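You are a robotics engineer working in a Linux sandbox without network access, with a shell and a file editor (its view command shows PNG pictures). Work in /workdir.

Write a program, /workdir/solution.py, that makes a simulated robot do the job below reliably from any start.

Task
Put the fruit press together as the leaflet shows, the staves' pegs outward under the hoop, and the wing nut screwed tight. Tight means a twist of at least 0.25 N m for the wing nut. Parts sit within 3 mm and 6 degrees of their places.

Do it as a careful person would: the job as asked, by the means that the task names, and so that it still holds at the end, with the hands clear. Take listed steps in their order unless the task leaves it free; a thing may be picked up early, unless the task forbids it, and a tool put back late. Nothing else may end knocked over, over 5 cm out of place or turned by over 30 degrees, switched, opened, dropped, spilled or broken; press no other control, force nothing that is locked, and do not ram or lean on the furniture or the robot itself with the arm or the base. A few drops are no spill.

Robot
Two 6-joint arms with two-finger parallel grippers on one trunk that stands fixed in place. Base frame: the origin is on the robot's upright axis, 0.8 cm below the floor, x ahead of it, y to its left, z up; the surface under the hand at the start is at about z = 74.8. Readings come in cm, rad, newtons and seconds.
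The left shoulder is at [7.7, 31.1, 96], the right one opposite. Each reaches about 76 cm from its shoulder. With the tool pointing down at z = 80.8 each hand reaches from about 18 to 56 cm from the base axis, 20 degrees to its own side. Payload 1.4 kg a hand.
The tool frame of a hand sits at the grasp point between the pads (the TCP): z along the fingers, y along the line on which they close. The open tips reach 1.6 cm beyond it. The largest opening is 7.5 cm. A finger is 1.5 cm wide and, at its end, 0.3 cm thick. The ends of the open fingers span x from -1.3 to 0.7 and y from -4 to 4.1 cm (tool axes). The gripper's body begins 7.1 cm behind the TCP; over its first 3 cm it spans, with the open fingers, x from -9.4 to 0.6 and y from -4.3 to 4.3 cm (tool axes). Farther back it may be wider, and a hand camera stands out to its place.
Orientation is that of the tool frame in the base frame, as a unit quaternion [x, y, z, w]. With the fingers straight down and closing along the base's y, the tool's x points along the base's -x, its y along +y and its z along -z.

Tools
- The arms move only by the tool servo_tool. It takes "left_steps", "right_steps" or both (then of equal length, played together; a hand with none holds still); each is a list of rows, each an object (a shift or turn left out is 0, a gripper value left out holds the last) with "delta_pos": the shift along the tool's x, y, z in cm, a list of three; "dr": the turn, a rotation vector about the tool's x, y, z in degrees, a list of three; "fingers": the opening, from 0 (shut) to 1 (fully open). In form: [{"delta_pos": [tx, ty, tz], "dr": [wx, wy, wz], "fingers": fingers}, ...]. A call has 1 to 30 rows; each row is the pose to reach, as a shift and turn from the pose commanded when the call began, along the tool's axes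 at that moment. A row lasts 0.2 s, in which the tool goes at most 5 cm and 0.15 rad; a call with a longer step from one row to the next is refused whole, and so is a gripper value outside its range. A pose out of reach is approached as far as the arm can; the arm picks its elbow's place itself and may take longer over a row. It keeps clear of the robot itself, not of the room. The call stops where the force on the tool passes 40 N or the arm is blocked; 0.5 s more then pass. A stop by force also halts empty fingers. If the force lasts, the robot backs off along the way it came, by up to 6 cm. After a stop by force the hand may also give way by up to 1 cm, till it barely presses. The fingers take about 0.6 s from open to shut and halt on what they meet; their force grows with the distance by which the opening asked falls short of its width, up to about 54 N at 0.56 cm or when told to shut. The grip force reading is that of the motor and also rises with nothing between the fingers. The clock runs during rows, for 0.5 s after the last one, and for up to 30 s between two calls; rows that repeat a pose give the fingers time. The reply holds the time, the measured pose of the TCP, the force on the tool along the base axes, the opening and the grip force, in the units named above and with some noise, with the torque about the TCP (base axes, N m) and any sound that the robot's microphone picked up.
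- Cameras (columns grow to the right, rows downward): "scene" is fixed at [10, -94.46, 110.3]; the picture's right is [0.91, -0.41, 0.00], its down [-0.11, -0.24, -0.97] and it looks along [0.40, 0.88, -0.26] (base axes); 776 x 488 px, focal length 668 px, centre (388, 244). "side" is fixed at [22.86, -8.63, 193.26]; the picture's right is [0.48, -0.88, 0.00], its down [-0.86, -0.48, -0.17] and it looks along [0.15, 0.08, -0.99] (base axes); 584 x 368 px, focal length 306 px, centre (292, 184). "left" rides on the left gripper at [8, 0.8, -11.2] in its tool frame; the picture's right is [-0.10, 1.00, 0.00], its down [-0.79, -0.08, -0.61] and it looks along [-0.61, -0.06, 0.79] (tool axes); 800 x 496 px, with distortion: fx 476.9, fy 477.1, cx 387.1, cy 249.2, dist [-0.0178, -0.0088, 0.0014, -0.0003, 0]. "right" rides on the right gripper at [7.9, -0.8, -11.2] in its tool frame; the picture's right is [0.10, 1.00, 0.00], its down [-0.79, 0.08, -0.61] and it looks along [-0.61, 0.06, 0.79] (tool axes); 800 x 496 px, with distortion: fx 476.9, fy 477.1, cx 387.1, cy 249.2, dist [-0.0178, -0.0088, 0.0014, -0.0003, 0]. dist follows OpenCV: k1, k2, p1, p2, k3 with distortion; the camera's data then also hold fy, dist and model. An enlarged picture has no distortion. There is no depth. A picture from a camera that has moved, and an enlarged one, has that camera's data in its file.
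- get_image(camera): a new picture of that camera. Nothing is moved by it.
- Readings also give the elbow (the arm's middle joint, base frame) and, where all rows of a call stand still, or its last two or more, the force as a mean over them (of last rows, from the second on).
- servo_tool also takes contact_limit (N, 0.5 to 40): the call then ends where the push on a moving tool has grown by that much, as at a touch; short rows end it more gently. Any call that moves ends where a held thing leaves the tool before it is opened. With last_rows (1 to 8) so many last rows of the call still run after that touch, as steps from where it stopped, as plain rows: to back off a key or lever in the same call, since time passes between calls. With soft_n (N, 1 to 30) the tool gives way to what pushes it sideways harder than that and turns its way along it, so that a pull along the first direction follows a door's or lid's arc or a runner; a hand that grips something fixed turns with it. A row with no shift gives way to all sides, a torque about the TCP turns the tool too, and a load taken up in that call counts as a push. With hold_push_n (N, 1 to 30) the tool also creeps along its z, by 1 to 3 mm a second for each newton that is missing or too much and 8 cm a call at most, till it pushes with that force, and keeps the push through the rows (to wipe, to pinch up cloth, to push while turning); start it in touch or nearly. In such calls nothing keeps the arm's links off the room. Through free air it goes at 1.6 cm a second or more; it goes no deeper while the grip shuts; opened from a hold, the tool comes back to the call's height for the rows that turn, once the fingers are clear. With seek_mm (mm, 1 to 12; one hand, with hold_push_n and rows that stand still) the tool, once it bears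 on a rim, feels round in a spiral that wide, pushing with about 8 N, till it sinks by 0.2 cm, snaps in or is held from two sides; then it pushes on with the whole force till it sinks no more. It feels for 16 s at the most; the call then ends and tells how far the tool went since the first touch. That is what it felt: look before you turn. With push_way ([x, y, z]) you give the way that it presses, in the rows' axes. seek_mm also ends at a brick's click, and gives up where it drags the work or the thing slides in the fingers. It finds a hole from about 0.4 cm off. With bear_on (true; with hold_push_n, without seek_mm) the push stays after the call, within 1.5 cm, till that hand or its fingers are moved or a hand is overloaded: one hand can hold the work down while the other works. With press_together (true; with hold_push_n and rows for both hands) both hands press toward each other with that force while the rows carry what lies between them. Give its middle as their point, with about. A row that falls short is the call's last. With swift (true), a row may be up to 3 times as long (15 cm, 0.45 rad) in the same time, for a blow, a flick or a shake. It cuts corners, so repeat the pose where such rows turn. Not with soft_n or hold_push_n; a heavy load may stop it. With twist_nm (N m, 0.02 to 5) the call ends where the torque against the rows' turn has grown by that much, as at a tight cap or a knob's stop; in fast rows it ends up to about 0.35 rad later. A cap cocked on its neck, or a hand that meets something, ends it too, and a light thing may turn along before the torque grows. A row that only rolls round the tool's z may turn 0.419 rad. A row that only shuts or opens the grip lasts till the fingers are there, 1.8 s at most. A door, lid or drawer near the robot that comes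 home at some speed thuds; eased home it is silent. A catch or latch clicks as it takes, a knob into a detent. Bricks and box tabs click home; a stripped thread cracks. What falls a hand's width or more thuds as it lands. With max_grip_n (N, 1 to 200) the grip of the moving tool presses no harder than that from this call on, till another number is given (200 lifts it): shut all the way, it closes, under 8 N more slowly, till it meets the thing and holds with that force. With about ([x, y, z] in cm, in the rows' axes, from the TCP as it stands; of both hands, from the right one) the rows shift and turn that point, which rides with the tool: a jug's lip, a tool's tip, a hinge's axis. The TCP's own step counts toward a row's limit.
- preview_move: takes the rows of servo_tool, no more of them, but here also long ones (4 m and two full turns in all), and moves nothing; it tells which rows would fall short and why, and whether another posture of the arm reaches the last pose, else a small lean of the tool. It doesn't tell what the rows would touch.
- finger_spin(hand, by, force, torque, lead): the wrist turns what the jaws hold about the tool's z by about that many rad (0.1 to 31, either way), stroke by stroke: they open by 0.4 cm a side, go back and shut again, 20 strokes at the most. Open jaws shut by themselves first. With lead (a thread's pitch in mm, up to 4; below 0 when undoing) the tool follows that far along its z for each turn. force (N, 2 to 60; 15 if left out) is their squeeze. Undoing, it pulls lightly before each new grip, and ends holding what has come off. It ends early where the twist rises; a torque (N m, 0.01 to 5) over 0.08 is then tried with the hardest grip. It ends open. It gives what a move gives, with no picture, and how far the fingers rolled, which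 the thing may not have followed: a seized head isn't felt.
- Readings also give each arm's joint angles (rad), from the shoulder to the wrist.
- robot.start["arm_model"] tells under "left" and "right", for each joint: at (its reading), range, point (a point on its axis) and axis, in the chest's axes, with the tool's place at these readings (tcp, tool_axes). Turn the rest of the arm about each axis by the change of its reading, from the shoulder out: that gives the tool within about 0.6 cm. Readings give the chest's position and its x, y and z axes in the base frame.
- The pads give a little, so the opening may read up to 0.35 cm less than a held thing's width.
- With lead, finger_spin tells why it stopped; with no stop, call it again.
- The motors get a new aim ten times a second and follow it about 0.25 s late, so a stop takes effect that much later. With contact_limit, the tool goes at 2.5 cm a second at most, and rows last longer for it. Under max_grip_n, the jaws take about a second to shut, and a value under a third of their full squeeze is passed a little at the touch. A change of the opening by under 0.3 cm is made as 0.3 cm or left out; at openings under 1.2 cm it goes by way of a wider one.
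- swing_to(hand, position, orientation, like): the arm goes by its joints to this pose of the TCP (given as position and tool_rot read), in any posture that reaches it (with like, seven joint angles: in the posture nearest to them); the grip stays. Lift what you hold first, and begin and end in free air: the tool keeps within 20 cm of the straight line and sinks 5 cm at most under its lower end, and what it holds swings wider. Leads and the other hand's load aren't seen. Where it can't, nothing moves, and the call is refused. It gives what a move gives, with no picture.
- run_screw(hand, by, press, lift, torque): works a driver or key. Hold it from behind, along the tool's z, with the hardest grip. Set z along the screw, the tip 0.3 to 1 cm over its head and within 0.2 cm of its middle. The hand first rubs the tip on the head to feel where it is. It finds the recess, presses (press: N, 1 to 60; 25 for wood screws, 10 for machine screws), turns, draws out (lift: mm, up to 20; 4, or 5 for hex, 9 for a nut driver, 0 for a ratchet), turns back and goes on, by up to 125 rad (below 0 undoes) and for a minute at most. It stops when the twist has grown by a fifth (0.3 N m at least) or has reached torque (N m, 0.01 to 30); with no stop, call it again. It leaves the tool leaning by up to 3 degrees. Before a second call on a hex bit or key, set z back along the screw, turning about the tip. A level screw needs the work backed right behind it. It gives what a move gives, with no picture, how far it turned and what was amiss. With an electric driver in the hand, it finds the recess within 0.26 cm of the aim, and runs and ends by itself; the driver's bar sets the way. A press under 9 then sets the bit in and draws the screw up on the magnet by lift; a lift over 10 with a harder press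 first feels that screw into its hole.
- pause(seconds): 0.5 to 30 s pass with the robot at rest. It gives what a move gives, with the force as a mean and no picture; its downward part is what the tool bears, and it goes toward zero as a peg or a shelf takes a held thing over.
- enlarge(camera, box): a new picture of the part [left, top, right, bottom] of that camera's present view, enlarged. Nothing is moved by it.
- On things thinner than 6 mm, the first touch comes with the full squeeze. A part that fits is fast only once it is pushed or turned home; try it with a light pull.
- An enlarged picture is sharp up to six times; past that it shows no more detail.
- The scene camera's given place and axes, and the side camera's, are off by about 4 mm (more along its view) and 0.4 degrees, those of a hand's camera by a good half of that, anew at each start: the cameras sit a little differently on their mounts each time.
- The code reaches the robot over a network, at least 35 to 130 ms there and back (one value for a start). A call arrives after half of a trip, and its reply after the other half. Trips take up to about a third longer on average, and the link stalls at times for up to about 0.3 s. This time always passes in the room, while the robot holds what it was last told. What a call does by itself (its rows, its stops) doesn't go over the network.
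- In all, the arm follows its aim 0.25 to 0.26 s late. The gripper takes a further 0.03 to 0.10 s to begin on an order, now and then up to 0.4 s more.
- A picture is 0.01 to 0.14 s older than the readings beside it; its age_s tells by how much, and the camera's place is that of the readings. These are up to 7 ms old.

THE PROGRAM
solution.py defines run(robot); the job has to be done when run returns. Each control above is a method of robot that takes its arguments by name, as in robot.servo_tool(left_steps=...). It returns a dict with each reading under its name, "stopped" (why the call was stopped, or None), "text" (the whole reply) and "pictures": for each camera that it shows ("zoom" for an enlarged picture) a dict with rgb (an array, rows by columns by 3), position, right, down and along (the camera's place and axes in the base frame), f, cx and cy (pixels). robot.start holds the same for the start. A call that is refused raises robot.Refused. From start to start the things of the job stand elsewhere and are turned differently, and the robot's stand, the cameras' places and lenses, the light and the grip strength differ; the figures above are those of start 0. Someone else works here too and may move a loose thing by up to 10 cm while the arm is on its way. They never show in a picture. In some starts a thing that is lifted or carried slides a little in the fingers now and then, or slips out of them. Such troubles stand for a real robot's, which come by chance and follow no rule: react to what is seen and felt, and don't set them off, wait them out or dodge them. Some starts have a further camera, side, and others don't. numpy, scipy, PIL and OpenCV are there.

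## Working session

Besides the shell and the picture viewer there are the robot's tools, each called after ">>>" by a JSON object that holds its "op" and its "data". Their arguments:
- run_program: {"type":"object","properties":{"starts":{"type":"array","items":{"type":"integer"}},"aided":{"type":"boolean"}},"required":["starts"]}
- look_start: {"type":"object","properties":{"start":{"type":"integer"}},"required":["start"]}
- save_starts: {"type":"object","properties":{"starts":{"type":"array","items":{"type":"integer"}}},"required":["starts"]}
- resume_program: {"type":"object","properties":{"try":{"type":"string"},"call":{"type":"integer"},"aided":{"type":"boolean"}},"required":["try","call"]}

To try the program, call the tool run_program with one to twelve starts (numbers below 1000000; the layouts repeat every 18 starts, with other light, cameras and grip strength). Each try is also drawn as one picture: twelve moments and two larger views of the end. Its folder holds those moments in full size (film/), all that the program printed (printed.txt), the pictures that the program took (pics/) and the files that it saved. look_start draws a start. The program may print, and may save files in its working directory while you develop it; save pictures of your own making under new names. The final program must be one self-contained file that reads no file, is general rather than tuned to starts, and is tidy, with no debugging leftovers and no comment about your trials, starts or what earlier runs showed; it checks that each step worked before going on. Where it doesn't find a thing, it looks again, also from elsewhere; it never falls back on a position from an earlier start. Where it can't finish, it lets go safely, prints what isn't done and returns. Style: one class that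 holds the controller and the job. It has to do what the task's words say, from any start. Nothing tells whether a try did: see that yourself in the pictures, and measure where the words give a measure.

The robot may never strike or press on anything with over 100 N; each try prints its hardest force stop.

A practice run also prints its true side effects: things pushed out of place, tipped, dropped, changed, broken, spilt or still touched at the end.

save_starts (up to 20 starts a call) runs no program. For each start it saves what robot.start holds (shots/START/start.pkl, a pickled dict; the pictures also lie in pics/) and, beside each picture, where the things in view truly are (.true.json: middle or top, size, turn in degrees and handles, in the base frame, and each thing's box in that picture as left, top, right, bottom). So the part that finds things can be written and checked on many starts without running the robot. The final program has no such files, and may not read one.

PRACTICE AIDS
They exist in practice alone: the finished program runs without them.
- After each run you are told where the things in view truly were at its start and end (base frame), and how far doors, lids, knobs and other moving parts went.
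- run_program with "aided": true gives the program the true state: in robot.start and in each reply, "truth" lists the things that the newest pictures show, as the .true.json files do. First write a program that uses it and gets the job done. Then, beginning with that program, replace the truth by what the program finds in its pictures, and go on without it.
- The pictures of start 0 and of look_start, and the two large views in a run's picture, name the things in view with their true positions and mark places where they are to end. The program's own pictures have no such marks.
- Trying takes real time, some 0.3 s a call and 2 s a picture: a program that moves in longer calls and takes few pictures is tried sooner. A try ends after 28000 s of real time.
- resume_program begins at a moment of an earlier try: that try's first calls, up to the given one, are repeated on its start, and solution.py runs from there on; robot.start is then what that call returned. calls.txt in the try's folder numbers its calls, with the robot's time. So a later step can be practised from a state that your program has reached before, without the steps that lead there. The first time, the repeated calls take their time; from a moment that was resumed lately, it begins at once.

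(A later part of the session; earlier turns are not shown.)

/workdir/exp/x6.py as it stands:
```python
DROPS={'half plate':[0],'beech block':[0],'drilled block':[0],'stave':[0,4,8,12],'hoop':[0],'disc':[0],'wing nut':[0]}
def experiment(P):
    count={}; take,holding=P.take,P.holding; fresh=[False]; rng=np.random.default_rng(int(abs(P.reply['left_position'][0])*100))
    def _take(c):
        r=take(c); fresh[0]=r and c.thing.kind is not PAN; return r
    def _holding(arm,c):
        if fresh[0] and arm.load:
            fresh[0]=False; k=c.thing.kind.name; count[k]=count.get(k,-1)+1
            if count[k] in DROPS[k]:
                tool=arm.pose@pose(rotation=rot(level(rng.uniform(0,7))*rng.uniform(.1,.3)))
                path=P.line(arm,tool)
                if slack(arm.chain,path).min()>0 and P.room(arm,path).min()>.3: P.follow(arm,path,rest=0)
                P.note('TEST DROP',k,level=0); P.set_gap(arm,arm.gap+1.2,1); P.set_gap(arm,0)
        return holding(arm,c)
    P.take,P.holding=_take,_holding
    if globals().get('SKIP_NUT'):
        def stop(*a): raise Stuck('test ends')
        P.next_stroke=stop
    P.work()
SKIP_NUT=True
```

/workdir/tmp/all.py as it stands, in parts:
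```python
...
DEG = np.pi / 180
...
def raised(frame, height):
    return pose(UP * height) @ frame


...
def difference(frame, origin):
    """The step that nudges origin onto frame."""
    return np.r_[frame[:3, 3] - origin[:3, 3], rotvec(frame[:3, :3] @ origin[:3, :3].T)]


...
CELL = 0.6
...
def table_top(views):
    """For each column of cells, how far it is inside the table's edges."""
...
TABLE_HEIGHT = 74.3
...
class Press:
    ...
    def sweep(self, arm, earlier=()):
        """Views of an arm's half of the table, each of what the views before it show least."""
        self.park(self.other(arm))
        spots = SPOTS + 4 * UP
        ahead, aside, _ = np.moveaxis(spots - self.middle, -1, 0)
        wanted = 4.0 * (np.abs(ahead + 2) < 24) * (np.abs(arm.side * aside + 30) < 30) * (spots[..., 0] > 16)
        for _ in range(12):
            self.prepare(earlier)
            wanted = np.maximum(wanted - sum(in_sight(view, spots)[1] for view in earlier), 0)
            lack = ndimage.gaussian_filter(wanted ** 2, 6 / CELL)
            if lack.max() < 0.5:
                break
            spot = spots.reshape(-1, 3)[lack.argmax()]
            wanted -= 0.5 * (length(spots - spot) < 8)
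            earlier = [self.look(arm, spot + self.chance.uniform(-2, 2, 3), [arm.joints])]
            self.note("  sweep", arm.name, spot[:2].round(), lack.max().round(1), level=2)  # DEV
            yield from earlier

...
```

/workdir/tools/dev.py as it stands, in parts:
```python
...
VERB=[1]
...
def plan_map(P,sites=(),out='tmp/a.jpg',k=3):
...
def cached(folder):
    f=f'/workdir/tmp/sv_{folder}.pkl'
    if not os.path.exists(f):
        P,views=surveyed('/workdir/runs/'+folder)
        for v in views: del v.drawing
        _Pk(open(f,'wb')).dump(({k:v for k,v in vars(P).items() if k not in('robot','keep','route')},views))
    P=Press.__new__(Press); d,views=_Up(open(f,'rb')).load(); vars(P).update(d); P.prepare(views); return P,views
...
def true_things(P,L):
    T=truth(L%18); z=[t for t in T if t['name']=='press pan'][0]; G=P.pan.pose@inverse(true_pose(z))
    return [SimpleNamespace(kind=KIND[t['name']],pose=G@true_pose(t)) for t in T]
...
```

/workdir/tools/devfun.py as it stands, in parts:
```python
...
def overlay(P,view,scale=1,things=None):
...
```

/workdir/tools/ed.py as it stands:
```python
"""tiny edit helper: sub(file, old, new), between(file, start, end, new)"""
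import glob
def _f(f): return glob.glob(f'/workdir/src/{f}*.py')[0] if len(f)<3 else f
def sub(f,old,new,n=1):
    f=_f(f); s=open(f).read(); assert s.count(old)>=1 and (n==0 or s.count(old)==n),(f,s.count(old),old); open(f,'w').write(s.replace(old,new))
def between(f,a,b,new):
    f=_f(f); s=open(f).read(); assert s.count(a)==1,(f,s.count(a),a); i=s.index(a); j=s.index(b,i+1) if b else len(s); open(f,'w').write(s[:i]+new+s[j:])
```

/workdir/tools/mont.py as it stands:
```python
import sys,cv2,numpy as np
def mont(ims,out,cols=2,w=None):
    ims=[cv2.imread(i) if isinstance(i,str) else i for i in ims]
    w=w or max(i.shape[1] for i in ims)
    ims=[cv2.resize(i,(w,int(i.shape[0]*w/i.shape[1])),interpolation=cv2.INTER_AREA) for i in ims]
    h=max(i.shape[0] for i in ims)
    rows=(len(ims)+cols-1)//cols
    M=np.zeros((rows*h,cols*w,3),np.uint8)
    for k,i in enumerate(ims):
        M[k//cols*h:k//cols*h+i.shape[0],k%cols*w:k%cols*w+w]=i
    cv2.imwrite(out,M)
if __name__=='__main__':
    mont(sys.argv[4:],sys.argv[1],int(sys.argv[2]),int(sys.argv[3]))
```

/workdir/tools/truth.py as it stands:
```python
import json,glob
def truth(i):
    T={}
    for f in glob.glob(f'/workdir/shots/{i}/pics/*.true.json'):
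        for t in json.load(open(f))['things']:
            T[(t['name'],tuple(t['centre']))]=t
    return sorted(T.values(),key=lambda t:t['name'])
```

>>> {"op": "run_program", "data": {"starts": [72,84]}}

```text
start 72: the program ran to its end; ended at 138 s after 71 calls; force stops 0; side effects: none; picture: runs/025_start72/film.png
truly, at the start (base frame, cm): press pan middle [45.4, -2.7, 82.3], turned 3.0 degrees; oak stave middle [47.9, 25.9, 79.8], turned -79.0 degrees; oak stave middle [32.5, 25.3, 79.8], turned -13.0 degrees; oak stave middle [67.3, 15.9, 79.8], turned 139.0 degrees; oak stave middle [56.7, 14.4, 79.8], turned 73.0 degrees; oak stave middle [31.4, 13.0, 79.8], turned -87.0 degrees; oak stave middle [43.1, 31.0, 80.2], turned -87.0 degrees; oak stave middle [34.9, 47.2, 79.8], turned -78.0 degrees; oak stave middle [44.2, 46.2, 79.8], turned -19.0 degrees; steel hoop middle [71.3, 30.6, 75.6], turned -83.0 degrees; half plate middle [38.7, -21.2, 76.7], turned 130.0 degrees; beech block middle [77.1, -32.5, 76.8], turned 91.0 degrees; half plate middle [34.0, -38.0, 76.7], turned 112.0 degrees; beech block middle [46.3, -34.9, 76.8], turned 174.0 degrees; drilled block middle [51.2, -22.6, 76.6], turned 41.0 degrees; iron disc middle [64.3, -45.9, 75.4], turned 90.0 degrees
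truly, at the end (base frame, cm): press pan middle [45.4, -2.7, 82.3], turned 3.0 degrees; oak stave middle [47.9, 25.9, 79.8], turned -79.0 degrees; oak stave middle [32.5, 25.3, 79.8], turned -13.0 degrees; oak stave middle [67.3, 15.9, 79.8], turned 139.0 degrees; oak stave middle [56.7, 14.4, 79.8], turned 73.0 degrees; oak stave middle [31.4, 13.0, 79.8], turned -87.0 degrees; oak stave middle [43.1, 31.0, 80.2], turned -87.0 degrees; oak stave middle [34.9, 47.2, 79.8], turned -78.0 degrees; oak stave middle [44.2, 46.2, 79.8], turned -19.0 degrees; steel hoop middle [71.3, 30.6, 75.6], turned -83.0 degrees; half plate middle [38.7, -21.2, 76.7], turned 130.0 degrees; beech block middle [77.1, -32.5, 76.8], turned 91.0 degrees; half plate middle [34.0, -38.0, 76.7], turned 112.0 degrees; beech block middle [46.3, -34.9, 76.8], turned 174.0 degrees; drilled block middle [51.2, -22.6, 76.6], turned 41.0 degrees; iron disc middle [64.3, -45.9, 75.4], turned 90.0 degrees
[136|71|104]   peg -0.32 2.87 -3.19
[136|71|104] on.py", line 2442, in experiment
    P.work()
    ~~~~~~^^
  File "solution.py", line 2332, in work
    self.keep("surveyed")  # DEV
    ~~~~~~~~~^^^^^^^^^^^^
  File "solution.py", line 2408, in _keep
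    with open('st/%d.pkl'%s.robot.n,'wb') as f: _Pk(f).dump(({k:v for k,v in vars(s).items() if k!='robot'},extra))
                                                ~~~~~~~~~~~^^^^^^^^^^^^^^^^^^^^^^^^^^^^^^^^^^^^^^^^^^^^^^^^^^^^^^^^
AttributeError: Can't get local object 'experiment.<locals>._take'

[136|71|104] END real 133 cpu 44

start 84: the program ran to its end; ended at 125 s after 69 calls; force stops 0; side effects: none; picture: runs/025_start84/film.png
truly, at the start (base frame, cm): press pan middle [38.9, -9.4, 81.6], turned -2.0 degrees; oak stave middle [26.5, 21.7, 79.1], turned 148.0 degrees; oak stave middle [40.3, 41.7, 79.1], turned -52.0 degrees; oak stave middle [54.7, 35.9, 79.1], turned 131.0 degrees; oak stave middle [47.5, 5.4, 79.1], turned 162.0 degrees; oak stave middle [25.8, 7.3, 79.1], turned 69.0 degrees; oak stave middle [31.9, 40.1, 79.1], turned 104.0 degrees; oak stave middle [56.2, 3.6, 79.1], turned 129.0 degrees; oak stave middle [65.5, 0.3, 79.1], turned -5.0 degrees; steel hoop middle [55.2, 17.2, 74.9], turned 5.0 degrees; half plate middle [31.5, -30.8, 75.9], turned 56.0 degrees; beech block middle [48.6, -46.9, 76.1], turned 2.0 degrees; half plate middle [40.6, -50.0, 75.9], turned -85.0 degrees; beech block middle [35.1, -40.3, 76.1], turned 70.0 degrees; drilled block middle [47.2, -30.0, 75.9], turned 86.0 degrees; iron disc middle [56.6, -54.7, 74.7], turned 67.0 degrees
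truly, at the end (base frame, cm): press pan middle [38.9, -9.4, 81.6], turned -2.0 degrees; oak stave middle [26.5, 21.7, 79.1], turned 148.0 degrees; oak stave middle [40.3, 41.7, 79.1], turned -52.0 degrees; oak stave middle [54.7, 35.9, 79.1], turned 131.0 degrees; oak stave middle [47.5, 5.4, 79.1], turned 162.0 degrees; oak stave middle [25.8, 7.3, 79.1], turned 69.0 degrees; oak stave middle [31.9, 40.1, 79.1], turned 104.0 degrees; oak stave middle [56.2, 3.6, 79.1], turned 129.0 degrees; oak stave middle [65.5, 0.3, 79.1], turned -5.0 degrees; steel hoop middle [55.2, 17.2, 74.9], turned 5.0 degrees; half plate middle [31.5, -30.8, 75.9], turned 56.0 degrees; beech block middle [48.6, -46.9, 76.1], turned 2.0 degrees; half plate middle [40.6, -50.0, 75.9], turned -85.0 degrees; beech block middle [35.1, -40.3, 76.1], turned 70.0 degrees; drilled block middle [47.2, -30.0, 75.9], turned 86.0 degrees; iron disc middle [56.6, -54.7, 74.7], turned 67.0 degrees
[124|69|108]   peg -1.68 0.47 -2.15
[124|69|108]   peg 0.0 0.0 0.0
[124|69|108]   peg 0.0 0.0 0.0
[124|69|108]   peg 0.0 0.0 0.0
[124|69|108] on.py", line 2442, in experiment
    P.work()
    ~~~~~~^^
  File "solution.py", line 2332, in work
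    self.keep("surveyed")  # DEV
    ~~~~~~~~~^^^^^^^^^^^^
  File "solution.py", line 2408, in _keep
    with open('st/%d.pkl'%s.robot.n,'wb') as f: _Pk(f).dump(({k:v for k,v in vars(s).items() if k!='robot'},extra))
                                                ~~~~~~~~~~~^^^^^^^^^^^^^^^^^^^^^^^^^^^^^^^^^^^^^^^^^^^^^^^^^^^^^^^^
AttributeError: Can't get local object 'experiment.<locals>._take'

[124|69|108] END real 126 cpu 42
```

```bash
cd /workdir && sed -i "s/for k,v in vars(s).items() if k!='robot'},extra))/for k,v in vars(s).items() if k!='robot' and not callable(v)},extra))/" tools/devtail.py && grep -E "guess (stave|rack|leaf)|better|peg" runs/025_start84/log.txt | cut -c1-110 | awk '{ if ($0 ~ /peg/ || $(NF-1)>0.4) print }' | head -70; grep -E "sweep" runs/025_start84/log.txt | cut -c1-80
```

```text
[124|69|73]   guess stave [46.2  5.2  5.2] 161 [-0. -0.  1.] 0.82 1.76
[124|69|73]   guess stave [46.2  5.2  5.2] -19 [0. 0. 1.] 0.74 1.61
[124|69|73]   guess stave [64.6  1.   5. ] -4 [-0. -0.  1.] 0.77 1.59
[124|69|73]   guess stave [64.6  1.   5. ] -4 [ 0. -0.  1.] 0.77 1.58
[124|69|73]   guess stave [24.4  7.7  5. ] 69 [-0.  0.  1.] 0.76 1.52
[124|69|73]   guess stave [24.4  7.7  5. ] 69 [-0.  0.  1.] 0.77 1.52
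[124|69|73]   guess stave [54.8  3.5  5. ] 130 [0. 0. 1.] 0.81 1.52
[124|69|73]   guess stave [54.8  3.5  5.1] 130 [0. 0. 1.] 0.81 1.51
[124|69|73]   guess stave [54.8  3.5  5.1] -50 [-0. -0.  1.] 0.71 1.39
[124|69|73]   guess stave [64.6  1.   5. ] 176 [-0. -0.  1.] 0.72 1.28
[124|69|73]   guess stave [24.4  7.7  5. ] -111 [ 0. -0.  1.] 0.71 1.27
[124|69|73]   guess stave [25.2 21.4  5.1] -31 [-0. -0.  1.] 0.61 0.95
[124|69|73]   guess better stave [25.2 21.4  5. ] -31 [-0. -0.  1.] 0.62 0.97
[124|69|73]   guess stave [55.9  3.7  5.2] 66 [ 0. -0.  1.] 0.45 0.34
[124|69|73]   guess stave [55.1  4.9  4.4] 18 [-0.  0.  1.] 0.44 0.33
[124|69|73]   guess stave [56.   3.8  5. ] -107 [-0. -0.  1.] 0.43 0.28
[124|69|73]   guess stave [25.  19.9  5.4] -161 [0. 0. 1.] 0.42 0.23
[124|69|108]   peg 0.91 -2.44 3.35
[124|69|108]   peg 3.43 -0.44 3.88
[124|69|108]   peg 3.44 -0.86 4.3
[124|69|108]   peg 0.0 -2.61 2.61
[124|69|108]   peg -1.68 0.47 -2.15
[124|69|108]   peg 0.0 0.0 0.0
[124|69|108]   peg 0.0 0.0 0.0
[124|69|108]   peg 0.0 0.0 0.0
[52|25|13]   sweep left [52. 40.] 11.9
[55|27|14]   sweep left [21. 42.] 7.5
[60|30|15]   sweep left [53. 46.] 6.4
[65|32|16]   sweep left [20. 18.] 5.1
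[69|34|17]   sweep left [41. 46.] 3.5
[73|36|18]   sweep left [22. 45.] 3.3
[81|39|19]   sweep left [17. 31.] 2.8
[81|40|20]   sweep left [12. 13.] 1.7
[81|41|21]   sweep left [12. 27.] 1.4
[81|42|22]   sweep left [12.  7.] 1.3
[81|43|23]   sweep left [12. 20.] 1.1
[85|45|24]   sweep left [57. 32.] 1.0
[95|49|25]   sweep right [ 19. -55.] 6.1
[99|51|26]   sweep right [ 54. -62.] 4.6
[103|53|27]   sweep right [ 22. -42.] 3.6
[105|55|28]   sweep right [ 20. -34.] 1.2
[110|57|29]   sweep right [ 38. -13.] 0.9
[114|59|30]   sweep right [ 38. -13.] 0.7
[120|62|31]   sweep right [ 58. -60.] 0.6
```

```bash
cd /workdir && grep -E "pan guess|fits|fingers" runs/025_start84/log.txt | cut -c1-130 | head -70; python3 tools/mont.py tmp/a.jpg 4 400 runs/025_start84/dbg/0{01,02,03,08,09,10,12,13,14,15,16,17,18,19,25,33}.jpg
```

```text
[0|0|0]   fingers left 0.76 [  7.84   0.65 -11.25]
[0|0|0]   fingers right 0.75 [  8.03  -0.89 -11.25]
[0|0|0]    fits []
[0|0|1]   pan guess (array([38.7, -8.4, -0.4]), np.float64(0.7)) [0. 0. 0.]
[0|0|1]    fits [('pan', 0.72, 0.5)]
[7|3|2]   fingers right 0.74 [  7.91  -0.95 -11.03]
[7|3|2]    fits [('pan', 0.45, 0.54)]
[7|3|3]   pan guess (array([39.9, -5.8,  0.2]), np.float64(0.79)) [38.8 -8.4 -0. ]
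[7|3|3]    fits [('pan', 0.78, 0.54)]
[15|5|4]   fingers right 0.75 [  7.9   -0.96 -11.02]
[15|5|4]    fits [('pan', 0.78, 0.54)]
[18|7|5]   fingers right 0.61 [  7.9   -0.96 -11.02]
[18|7|5]    fits [('pan', 0.77, 0.57)]
[21|9|6]   fingers right 0.66 [  7.91  -0.95 -11.02]
[21|9|6]    fits [('pan', 0.83, 0.48)]
[27|12|7]   fingers right 0.68 [  7.91  -0.96 -11.02]
[27|12|7]    fits [('pan', 0.83, 0.45)]
[34|15|8]   fingers left 0.68 [  8.17   0.49 -11.55]
[34|15|8]    fits [('pan', 0.77, 0.53)]
[38|17|9]   fingers left 0.75 [  8.16   0.5  -11.56]
[38|17|9]    fits [('pan', 0.85, 0.54)]
[40|19|10]   fingers left 0.74 [  8.17   0.5  -11.56]
[40|19|10]    fits [('pan', 0.83, 0.49)]
[44|21|11]   fingers left 0.71 [  8.17   0.49 -11.56]
[44|21|11]    fits [('pan', 0.82, 0.51)]
[48|23|12]   fingers left 0.66 [  8.17   0.5  -11.56]
[48|23|12]    fits [('pan', 0.78, 0.5)]
[52|25|13]    fits []
[55|27|14]    fits []
[60|30|15]    fits []
[65|32|16]    fits [('pan', 0.78, 0.16)]
[69|34|17]    fits []
[73|36|18]    fits []
[81|39|19]    fits []
[81|40|20]    fits []
[81|41|21]    fits []
[81|42|22]    fits []
[81|43|23]    fits []
[85|45|24]    fits [('pan', 0.62, 0.21)]
[95|49|25]    fits []
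[99|51|26]    fits []
[103|53|27]    fits []
[105|55|28]    fits []
[110|57|29]    fits [('pan', 0.79, 0.55)]
[114|59|30]    fits [('pan', 0.77, 0.54)]
[120|62|31]    fits []
[124|64|32]    fits [('pan', 0.83, 0.48)]
[124|65|33]    fits [('pan', 0.76, 0.48)]
[124|66|34]    fits [('pan', 0.86, 0.42)]
[124|67|35]    fits [('pan', 0.81, 0.57)]
[124|68|36]    fits [('pan', 0.83, 0.05)]
[124|69|37]    fits [('pan', 0.87, 0.06)]
[7|69|38]    fits [('pan', 0.78, 0.56)]
[15|69|39]    fits [('pan', 0.77, 0.55)]
[18|69|40]    fits [('pan', 0.77, 0.57)]
[21|69|41]    fits [('pan', 0.84, 0.48)]
[27|69|42]    fits [('pan', 0.84, 0.44)]
[34|69|43]    fits [('pan', 0.78, 0.52)]
[38|69|44]    fits [('pan', 0.85, 0.55)]
[40|69|45]    fits [('pan', 0.84, 0.49)]
[44|69|46]    fits [('pan', 0.83, 0.51)]
[48|69|47]    fits [('pan', 0.79, 0.49)]
[52|69|48]    fits []
[55|69|49]    fits []
[60|69|50]    fits []
[65|69|51]    fits [('pan', 0.75, 0.18)]
[69|69|52]    fits []
[73|69|53]    fits []
[81|69|54]    fits []
[81|69|55]    fits []
```

View /workdir/tmp/a.jpg

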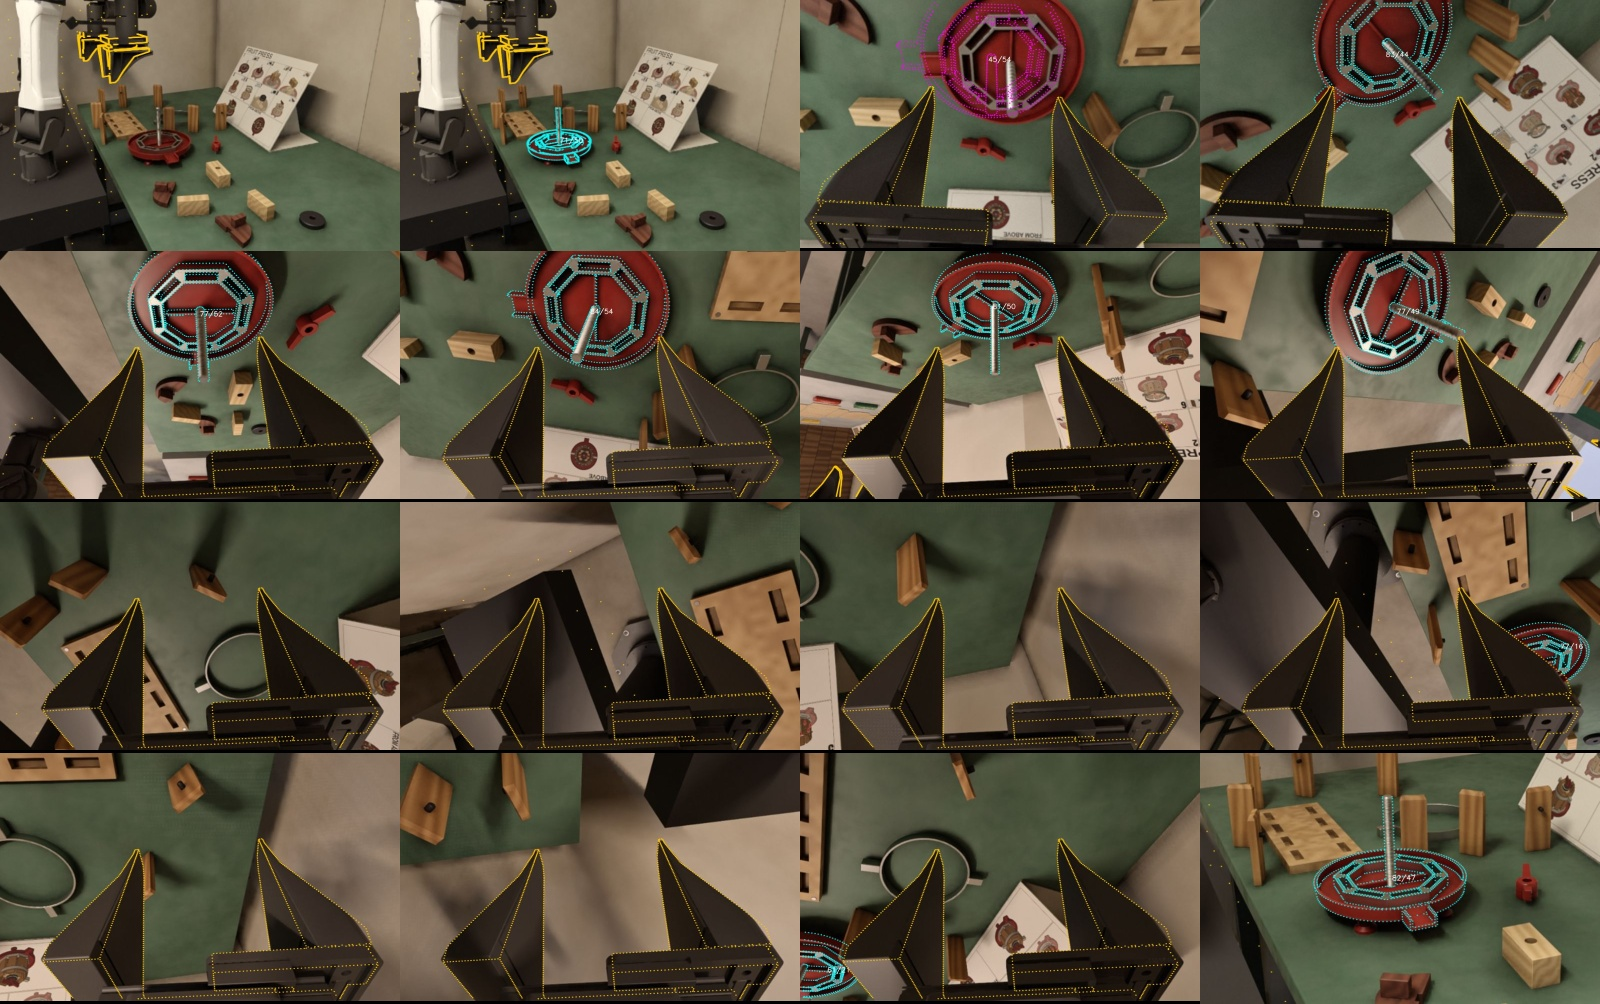

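```bash
cd /workdir && grep -E "guess (rack|leaf|hoop)" runs/025_start84/log.txt | cut -c1-110 | head -24; cat > tmp/t.py <<'E'
from dev import *
VERB[0]=0
P,views=cached('025_start84')
T=true_things(P,84)
for a in P.arms: print(a.offsets.local/DEG,a.flex.local/DEG,difference(a.base.local,raised(P.chest,-TABLE_HEIGHT)))
ims=[cv2.resize(overlay(P,views[k],1,T),(533,330)) for k in (5,10,11,12,14,15,21,13)]
ims.append(cv2.resize(plan_map(P,out=None).copy(),(533,330)))
print([v.table.round(2) for v in views])
cv2.imwrite('tmp/a.jpg',np.vstack([np.hstack(ims[i:i+3]) for i in(0,3,6)]))
E
./py tmp/t.py
```

```text
[124|69|73]   guess rack [34.1  4.5 -0.1] 90 [ 0. -0.  1.] 0.38 0.02
[124|69|73]   guess rack [34.1  2.7 -0.1] 90 [-0. -0.  1.] 0.35 0.0
[124|69|73]   guess rack [26.6 13.4 -0.2] -1 [ 0. -0.  1.] 0.35 -0.0
[124|69|73]   guess rack [26.3 12.4  0.3] 7 [0. 0. 1.] 0.2 -0.1
[124|69|73]   guess rack [23.9 11.5  0.3] 10 [-0. -0.  1.] 0.15 -0.12
[124|69|73]   guess rack [25.7 11.6  0.3] -158 [ 0. -0.  1.] 0.16 -0.12
[124|69|73]   guess rack [37.2 13.3  0.1] -180 [ 0. -0.  1.] 0.12 -0.2
[124|69|73]   guess rack [79.  -4.1 -0.2] 132 [-0. -0.  1.] 0.04 -0.25
[124|69|73]   guess rack [77.9 -3.2 -0.2] -46 [0. 0. 1.] 0.04 -0.26
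[124|69|73]   guess leaflet [ 21.9 -57.9   0.2] 90 [-0.   0.9  0.5] 0.34 -0.02
[124|69|73]   guess leaflet [108.9 -10.6   0.3] -175 [0.  0.9 0.5] 0.25 -0.1
[124|69|73]   guess leaflet [105.6 -10.8   0.4] -176 [0.  0.9 0.5] 0.24 -0.1
[124|69|73]   guess leaflet [110.1 -10.2   0.4] -176 [0.  0.9 0.5] 0.21 -0.11
[124|69|73]   guess leaflet [100.9 -11.    0.2] -176 [0.  0.9 0.5] 0.25 -0.11
[124|69|73]   guess leaflet [89.1 -7.   0.1] 171 [-0.   0.9  0.5] 0.26 -0.12
[124|69|73]   guess leaflet [ 94.2 -10.2   0.8] -180 [0.  0.9 0.5] 0.21 -0.18
[124|69|73]   guess leaflet [ 97.2 -10.2   0.9] -179 [0.  0.9 0.5] 0.19 -0.19
[124|69|73]   guess leaflet [ 88.3 -12.6   0.4] -174 [-0.   0.9  0.5] 0.21 -0.21
[124|69|73]   guess hoop [39.3 -7.2  1.1] 152 [ 0. -0.  1.] 0.0 -0.0
[124|69|73]   guess hoop [ 74.3 -16.1   0.7] -56 [0. 0. 1.] 0.19 -0.47
[124|69|73]   guess hoop [ 82.7 -10.2   0.9] -61 [-0. -0.  1.] 0.17 -0.5
[124|69|73]   guess hoop [ 83.1 -11.3   1. ] -102 [0. 0. 1.] 0.16 -0.52
[124|69|73]   guess hoop [ 82.6 -10.    0.9] 160 [ 0. -0.  1.] 0.16 -0.56
[124|69|73]   guess hoop [80.8 -8.1  0.9] 150 [ 0. -0.  1.] 0.14 -0.61
[ 0.424  0.172 -0.165  1.791  2.341 -1.611] [0.    0.03  0.074 0.438 0.557 0.   ] [-0.339 -0.136 -0.124  0.    -0.017 -0.002]
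[-0.231 -0.714  0.186  5.068 -0.416  2.696] [ 0.     0.013  0.113  0.258  0.509 -0.   ] [ 1.224 -0.051 -0.271 -0.003 -0.003  0.002]
[array([ 2.95, -0.17, -0.25], dtype=float32), array([ 2.75, -0.16, -0.26], dtype=float32), array([ 2.62, -0.15, -0.27], dtype=float32), array([ 2.77, -0.16, -0.26], dtype=float32), array([ 2.95, -0.15, -0.24], dtype=float32), array([ 3.  , -0.08, -0.28], dtype=float32), array([ 2.82, -0.09, -0.28], dtype=float32), array([ 2.94, -0.09, -0.29], dtype=float32), array([ 3.01, -0.08, -0.28], dtype=float32), array([ 3.17, -0.08, -0.27], dtype=float32), array([ 2.76, -0.08, -0.28], dtype=float32), array([ 2.86, -0.08, -0.29], dtype=float32), array([ 2.69, -0.1 , -0.3 ], dtype=float32), array([ 2.94, -0.08, -0.27], dtype=float32), array([ 2.83, -0.1 , -0.3 ], dtype=float32), array([ 2.67, -0.1 , -0.3 ], dtype=float32), array([ 2.97, -0.04, -0.26], dtype=float32), array([ 3.04, -0.04, -0.26], dtype=float32), array([ 2.86, -0.04, -0.26], dtype=float32), array([ 2.9 , -0.04, -0.26], dtype=float32), array([ 2.95, -0.04, -0.26], dtype=float32), array([ 2.82, -0.09, -0.29], dtype=float32), array([ 3.22, -0.14, -0.21], dtype=float32), array([ 2.93, -0.17, -0.25], dtype=float32), array([ 3.14, -0.15, -0.23], dtype=float32), array([ 3.25, -0.16, -0.21], dtype=float32), array([ 2.88, -0.16, -0.25], dtype=float32), array([ 2.7 , -0.16, -0.26], dtype=float32), array([ 3.  , -0.16, -0.25], dtype=float32), array([ 2.91, -0.14, -0.3 ], dtype=float32), array([ 3.07, -0.16, -0.3 ], dtype=float32), array([ 2.85, -0.13, -0.31], dtype=float32), array([ 2.91, -0.13, -0.25], dtype=float32), array([ 3.13, -0.13, -0.23], dtype=float32), array([ 2.77, -0.15, -0.27], dtype=float32)]
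```

View /workdir/tmp/a.jpg

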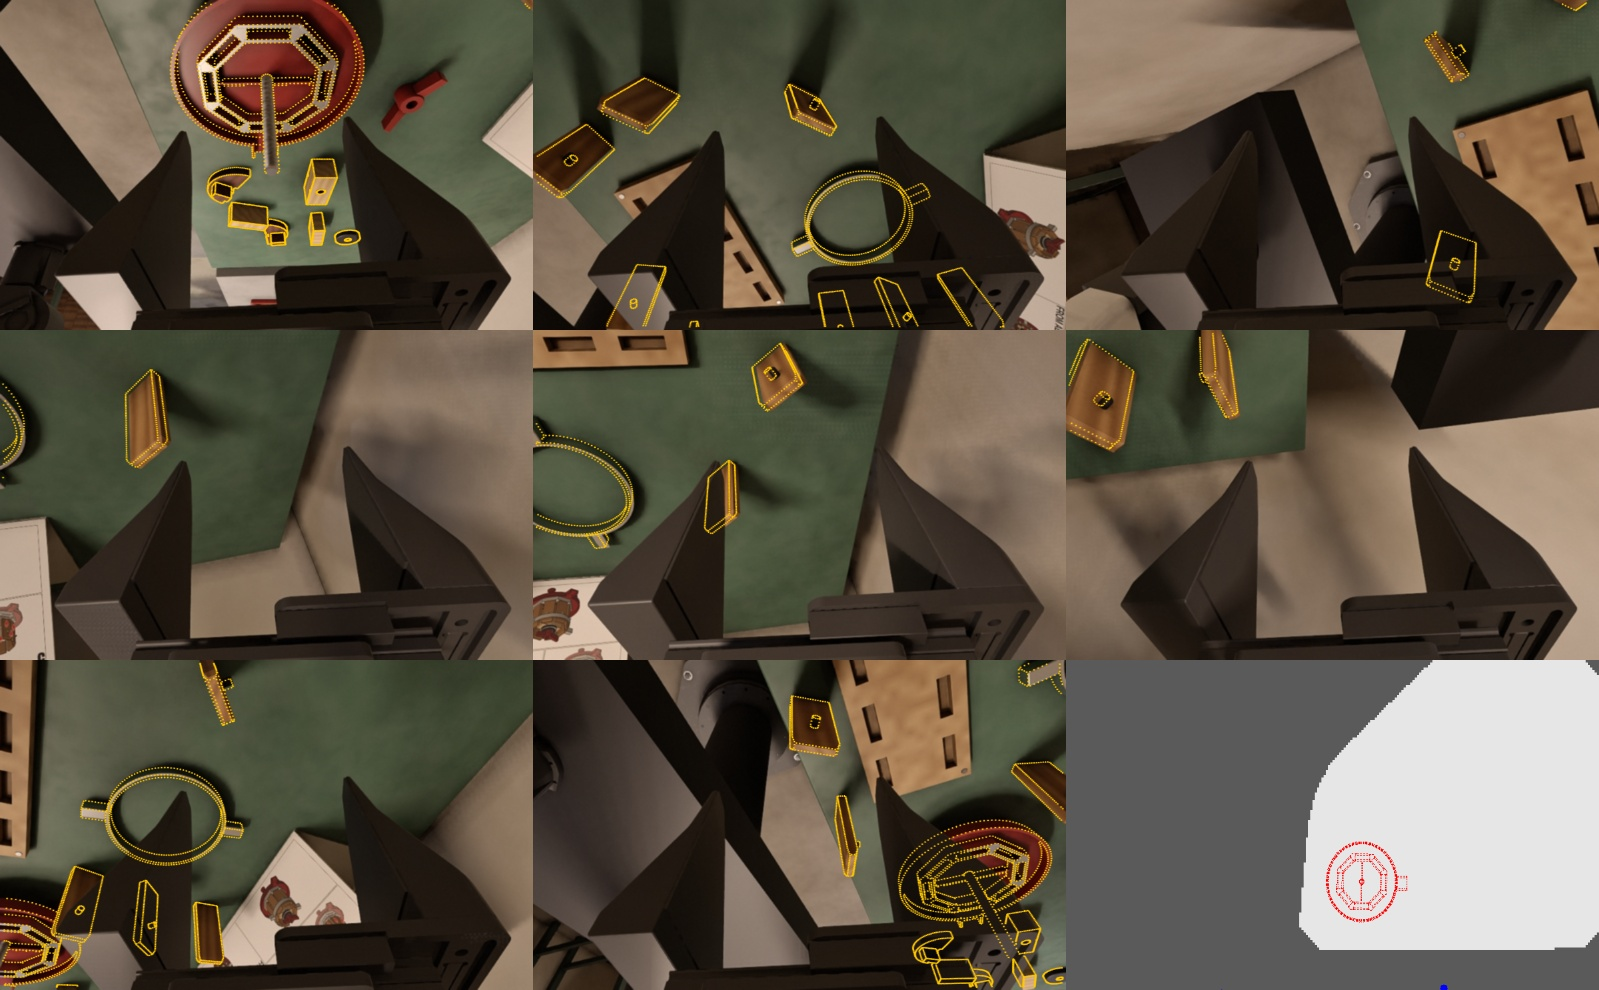

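```bash
cd /workdir && cat > tmp/e.py <<'E'
from ed import *
between('d',"    patches = ndimage.label(","    return CELL * (",'''    patches = ndimage.label(ndimage.binary_opening(green, iterations=6))[0]
    areas = np.bincount(patches.ravel(), patches.ravel() > 0)
    outline = cv2.convexHull(np.argwhere(areas[patches.T] > 0.05 * areas.max()))
    top = cv2.fillConvexPoly(np.zeros(green.shape, np.uint8), outline, 1)
''')
E
./py tmp/e.py; cat > tmp/t.py <<'E'
from dev import *
ims=[]
for f in sorted(glob.glob('tmp/sv_*')):
    P,views=cached(f[7:-4]); P.table=table_top(views); im=cv2.resize(plan_map(P,out=None).copy(),(300,165)); cv2.putText(im,f[7:-4],(5,20),0,.5,(0,0,255),1); ims.append(np.pad(im,((2,2),(2,2),(0,0))))
while len(ims)%5: ims.append(ims[0]*0)
cv2.imwrite('tmp/a.jpg',np.vstack([np.hstack(ims[i:i+5]) for i in range(0,len(ims),5)]))
E
./py tmp/t.py
```

```text
(no output)
```

View /workdir/tmp/a.jpg

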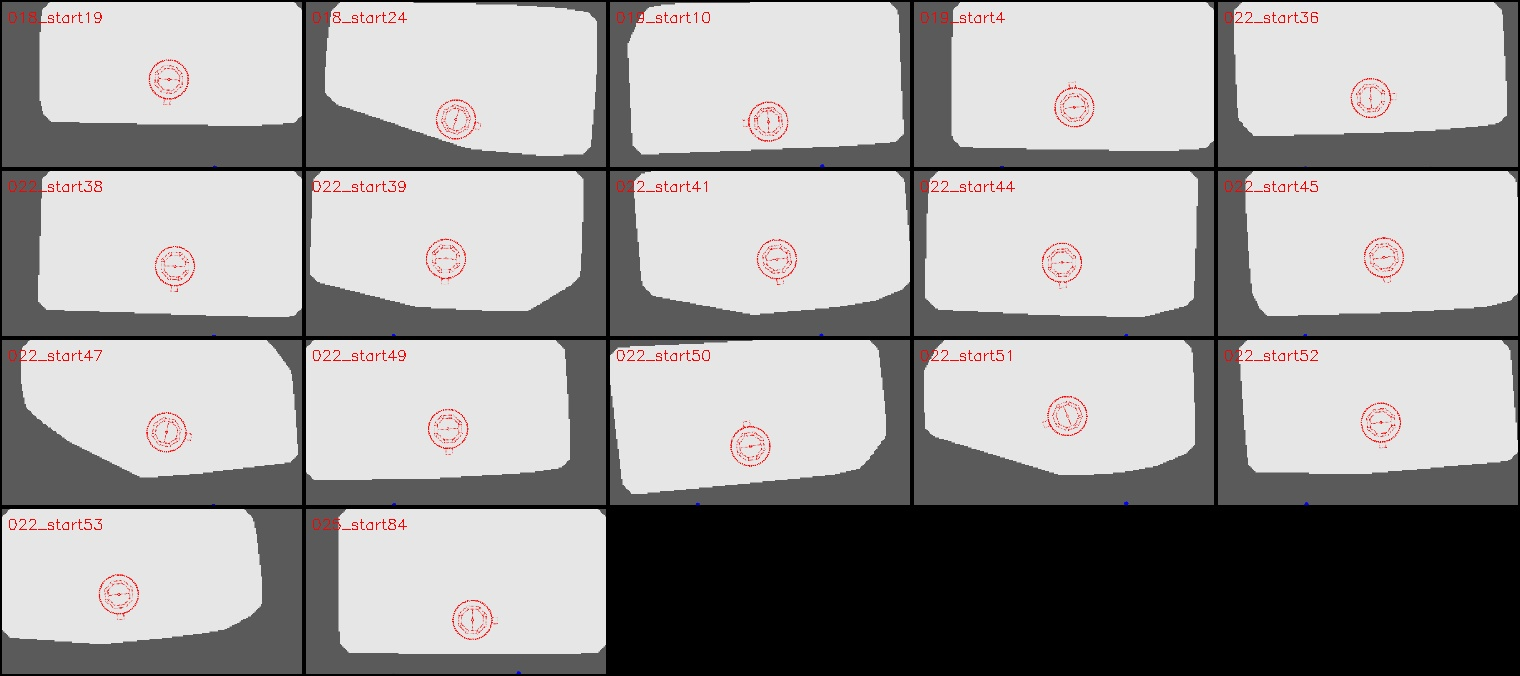

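```bash
cd /workdir && cat > tmp/e.py <<'E'
from ed import *
sub('h',"lack = ndimage.gaussian_filter(wanted ** 2, 6 / CELL)","lack = ndimage.gaussian_filter(wanted ** 2, 6 / CELL, mode=\"constant\")")
E
./py tmp/e.py; ./build exp/x6.py
```

```text
2444 lines
```

>>> {"op": "run_program", "data": {"starts": [72,84]}}

```text
start 72: the program ran to its end; ended at 1277 s after 746 calls; force stops 0; side effects: none; picture: runs/026_start72/film.png
truly, at the start (base frame, cm): press pan middle [45.4, -2.7, 82.3], turned 3.0 degrees; oak stave middle [47.9, 25.9, 79.8], turned -79.0 degrees; oak stave middle [32.5, 25.3, 79.8], turned -13.0 degrees; oak stave middle [67.3, 15.9, 79.8], turned 139.0 degrees; oak stave middle [56.7, 14.4, 79.8], turned 73.0 degrees; oak stave middle [31.4, 13.0, 79.8], turned -87.0 degrees; oak stave middle [43.1, 31.0, 80.2], turned -87.0 degrees; oak stave middle [34.9, 47.2, 79.8], turned -78.0 degrees; oak stave middle [44.2, 46.2, 79.8], turned -19.0 degrees; steel hoop middle [71.3, 30.6, 75.6], turned -83.0 degrees; half plate middle [38.7, -21.2, 76.7], turned 130.0 degrees; beech block middle [77.1, -32.5, 76.8], turned 91.0 degrees; half plate middle [34.0, -38.0, 76.7], turned 112.0 degrees; beech block middle [46.3, -34.9, 76.8], turned 174.0 degrees; drilled block middle [51.2, -22.6, 76.6], turned 41.0 degrees; iron disc middle [64.3, -45.9, 75.4], turned 90.0 degrees
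truly, at the end (base frame, cm): press pan middle [39.2, -10.1, 82.3], turned -15.0 degrees; oak stave middle [34.1, -11.9, 82.8], turned -60.0 degrees; oak stave middle [13.1, 17.4, 6.5], turned -62.0 degrees; oak stave middle [36.4, -3.4, 82.8], turned -150.0 degrees; oak stave middle [42.7, -14.3, 82.8], turned 29.0 degrees; oak stave middle [41.2, -2.8, 82.8], turned 165.0 degrees; oak stave middle [45.0, -5.7, 82.8], turned 120.0 degrees; oak stave middle [45.7, -10.5, 82.8], turned 75.0 degrees; oak stave middle [37.9, -14.9, 82.8], turned -15.0 degrees; steel hoop middle [71.3, 30.6, 75.6], turned -83.0 degrees; half plate middle [38.8, -11.2, 79.6], turned 165.0 degrees; beech block middle [37.6, -8.4, 81.2], turned 165.0 degrees; half plate middle [40.2, -6.5, 79.6], turned -15.0 degrees; beech block middle [41.3, -9.5, 81.2], turned -15.0 degrees; drilled block middle [39.5, -8.8, 85.0], turned -15.0 degrees; iron disc middle [64.3, -45.9, 75.4], turned 90.0 degrees
[128|70|110] pan [45. -2.] shift [-6. -8.  0.] 47.0 [113.]
[171|77|111] TEST DROP half plate
[174|79|111] SLIPPED half plate [ 39.  -21.1   5.4]
[174|79|111] LOOK FOR half plate [ 39. -21.   2.] 0
[184|87|120]   found [ 39.8 -20.1   0.9] [ 0.   -0.01  1.  ] [0.88 1.4 ]
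[184|87|120] pan [45. -2.] shift [-6. -8.  0.] 47.0 [113.]
[224|107|125] drag [('r', [45.0, -2.0], 50, 1.2), ('r', [39.0, -10.0], 50, 1.2)]
[260|124|132] pan [39. -9.] shift [0. 0. 0.] 32.0 [32.]
[394|209|158] TEST DROP beech block
[397|211|158] SLIPPED beech block [ 46.2 -35.5   6.7]
[397|211|158] LOOK FOR beech block [ 46. -36.   2.] 0
[408|219|167]   found [ 49.  -39.4   1. ] [ 1.  0. -0.] [0.87 2.01]
[408|219|167] LOOK FOR stave [67. 15.  2.] 2
[426|229|176]   found [66.6 15.4  5. ] [-0.  0.  1.] [0.89 1.56]
[449|238|177] STOPPED stopped in row 6 (right hand): the held thing left the tool; the commanded pose is now the measured one [] [-0.05  0.6   1.81  0.37  2.17  1.02]
[449|238|177] SLIPPED beech block [ 49.3 -39.4   5.6]
[449|238|177] LOOK FOR beech block [ 49. -39.   2.] 0
[461|247|186]   found [ 49.7 -39.1   1.1] [ 1.   -0.   -0.02] [0.88 2.19]
[563|300|200] TEST DROP wing nut
[566|302|200] SLIPPED wing nut [ 59.7 -33.6   6.2]
[566|302|200] LOOK FOR wing nut [ 60. -34.   2.] 0
[578|311|209]   found [ 57.8 -33.1   1.5] [0. 0. 1.] [0.82 1.23]
[696|383|230] STOPPED stopped in row 7 (right hand): the held thing left the tool; the commanded pose is now the measured one [] [ 0.17  0.82  1.27  0.89  1.47 -0.53]
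[698|384|230] TEST DROP drilled block
[701|386|230] SLIPPED drilled block [ 50.8 -22.4   6.8]
[701|386|230] LOOK FOR drilled block [ 51. -22.   2.] 0
[711|395|239]   found [ 50.6 -22.3   1.8] [-0.  0.  1.] [0.87 1.18]
[763|425|249] TEST DROP stave
[765|427|249] SLIPPED stave [31.6 12.8  9.5]
[765|427|249] LOOK FOR stave [32. 13.  3.] 0
[780|436|258]   found [31.4 12.7  5. ] [-0.  0.  1.] [0.78 1.26]
[943|530|287] TEST DROP stave
[945|532|287] SLIPPED stave [31.9 24.4  9.8]
[945|532|287] LOOK FOR stave [32. 24.  3.] 0
[955|540|296]   peg 0.0 0.0 0.0
[955|540|296]   found [44.1 22.2 -0.2] [ 0.94  0.33 -0.04] [0.67 0.65]
[1144|658|334] TEST DROP stave
[1147|660|334] SLIPPED stave [35.4  7.1  9.6]
[1147|660|334] LOOK FOR stave [35.  7.  3.] 0
[1160|669|343]   found [35.3  7.2  5. ] [ 0. -0.  1.] [0.81 1.07]
Stopped: no hand can get the stave to its place. Not done: stave, hoop, disc, wing nut.
[1277|746|370] END real 1266 cpu 140

start 84: the program ran to its end; ended at 1028 s after 619 calls; force stops 0; side effects: pr stave4 is still touched; picture: runs/026_start84/film.png
truly, at the start (base frame, cm): press pan middle [38.9, -9.4, 81.6], turned -2.0 degrees; oak stave middle [26.5, 21.7, 79.1], turned 148.0 degrees; oak stave middle [40.3, 41.7, 79.1], turned -52.0 degrees; oak stave middle [54.7, 35.9, 79.1], turned 131.0 degrees; oak stave middle [47.5, 5.4, 79.1], turned 162.0 degrees; oak stave middle [25.8, 7.3, 79.1], turned 69.0 degrees; oak stave middle [31.9, 40.1, 79.1], turned 104.0 degrees; oak stave middle [56.2, 3.6, 79.1], turned 129.0 degrees; oak stave middle [65.5, 0.3, 79.1], turned -5.0 degrees; steel hoop middle [55.2, 17.2, 74.9], turned 5.0 degrees; half plate middle [31.5, -30.8, 75.9], turned 56.0 degrees; beech block middle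 [48.6, -46.9, 76.1], turned 2.0 degrees; half plate middle [40.6, -50.0, 75.9], turned -85.0 degrees; beech block middle [35.1, -40.3, 76.1], turned 70.0 degrees; drilled block middle [47.2, -30.0, 75.9], turned 86.0 degrees; iron disc middle [56.6, -54.7, 74.7], turned 67.0 degrees
truly, at the end (base frame, cm): press pan middle [38.9, -9.4, 81.6], turned -2.0 degrees; oak stave middle [34.7, -3.5, 82.1], turned -137.0 degrees; oak stave middle [34.3, -12.4, 82.1], turned -47.0 degrees; oak stave middle [38.7, -14.4, 82.1], turned -1.0 degrees; oak stave middle [43.6, -3.9, 82.1], turned 133.0 degrees; oak stave middle [8.4, 14.0, 9.3], turned 146.0 degrees; oak stave middle [24.0, 40.2, 75.0], turned 105.0 degrees; oak stave middle [39.2, -1.8, 82.1], turned 178.0 degrees; oak stave middle [45.2, -8.3, 82.1], turned 88.0 degrees; steel hoop middle [55.2, 17.2, 74.9], turned 5.0 degrees; half plate middle [38.8, -10.6, 78.9], turned 178.0 degrees; beech block middle [40.8, -8.2, 80.5], turned 178.0 degrees; half plate middle [39.1, -5.6, 78.9], turned -2.0 degrees; beech block middle [37.1, -8.0, 80.5], turned -2.0 degrees; drilled block middle [39.1, -8.1, 84.3], turned 177.0 degrees; iron disc middle [56.6, -54.7, 74.7], turned 67.0 degrees
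[127|70|108] pan [38. -8.] shift [0. 0. 0.] 32.0 [32.]
[161|72|109] LOOK FOR half plate [ 39. -50.   0.] 1
[170|80|118]   found [ 32.2 -47.7   0.9] [ 0. -0.  1.] [0.75 0.85]
[185|87|119] TEST DROP half plate
[188|89|119] SLIPPED half plate [ 31.7 -47.2   5.3]
[188|89|119] LOOK FOR half plate [ 32. -47.   2.] 0
[197|97|128]   found [ 31.1 -47.2   0.9] [ 0. -0.  1.] [0.78 1.11]
[308|171|151] TEST DROP beech block
[310|173|151] SLIPPED beech block [ 33.9 -40.5   6.7]
[310|173|151] LOOK FOR beech block [ 34. -41.   2.] 0
[319|181|160]   found [ 32.5 -43.1   1.1] [1.   0.01 0.  ] [0.75 1.54]
[435|257|183] TEST DROP drilled block
[437|259|183] SLIPPED drilled block [ 46.7 -29.6   6.3]
[437|259|183] LOOK FOR drilled block [ 47. -30.   2.] 0
[448|267|192]   found [ 51.2 -29.2   1.7] [0.01 1.   0.01] [0.84 0.91]
[526|314|207] TEST DROP stave
[529|316|207] SLIPPED stave [25.6  8.4  9.7]
[529|316|207] LOOK FOR stave [26.  8.  3.] 0
[542|325|216]   peg 0.0 0.0 0.0
[542|325|216]   found [38.1 17.2  0.6] [ 0.54  0.56 -0.63] [0.55 0.28]
[693|416|247] TEST DROP stave
[695|418|247] SLIPPED stave [31.4 41.  10. ]
[695|418|247] LOOK FOR stave [31. 41.  3.] 0
[706|426|256]   found [23.1 40.4  0.5] [ 0. -1.  0.] [0.81 1.35]
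[873|532|288] TEST DROP stave
[876|534|288] SLIPPED stave [ 29.4 -21.7  10. ]
[876|534|288] LOOK FOR stave [ 29. -22.   3.] 0
[886|542|297]   found [ 28.8 -28.5   0.5] [-0. -1.  0.] [0.79 1.18]
[953|585|310] nudge stave [-1.8 -2.4  0.   0.   0.  -0. ] [-0.42  0.24  2.49  0.38  1.53 -0.66]
[978|594|311] LOOK FOR stave [21. 38.  0.] 0
[989|602|320]   found [22.9 40.4  0.5] [ 0.01 -1.    0.01] [0.81 1.45]
[989|602|320] nudge stave [-1.7 -2.4  0.  -0.   0.  -0. ] [-0.43  0.24  2.49  0.38  1.53 -0.66]
[1012|610|321] LOOK FOR stave [21. 38.  0.] 0
[1022|618|330]   found [22.9 40.4  0.5] [ 0.01 -1.    0.01] [0.8  1.32]
Stopped: no hand can get the stave to its place. Not done: stave, hoop, disc, wing nut.
[1027|619|330] END real 1051 cpu 122
```

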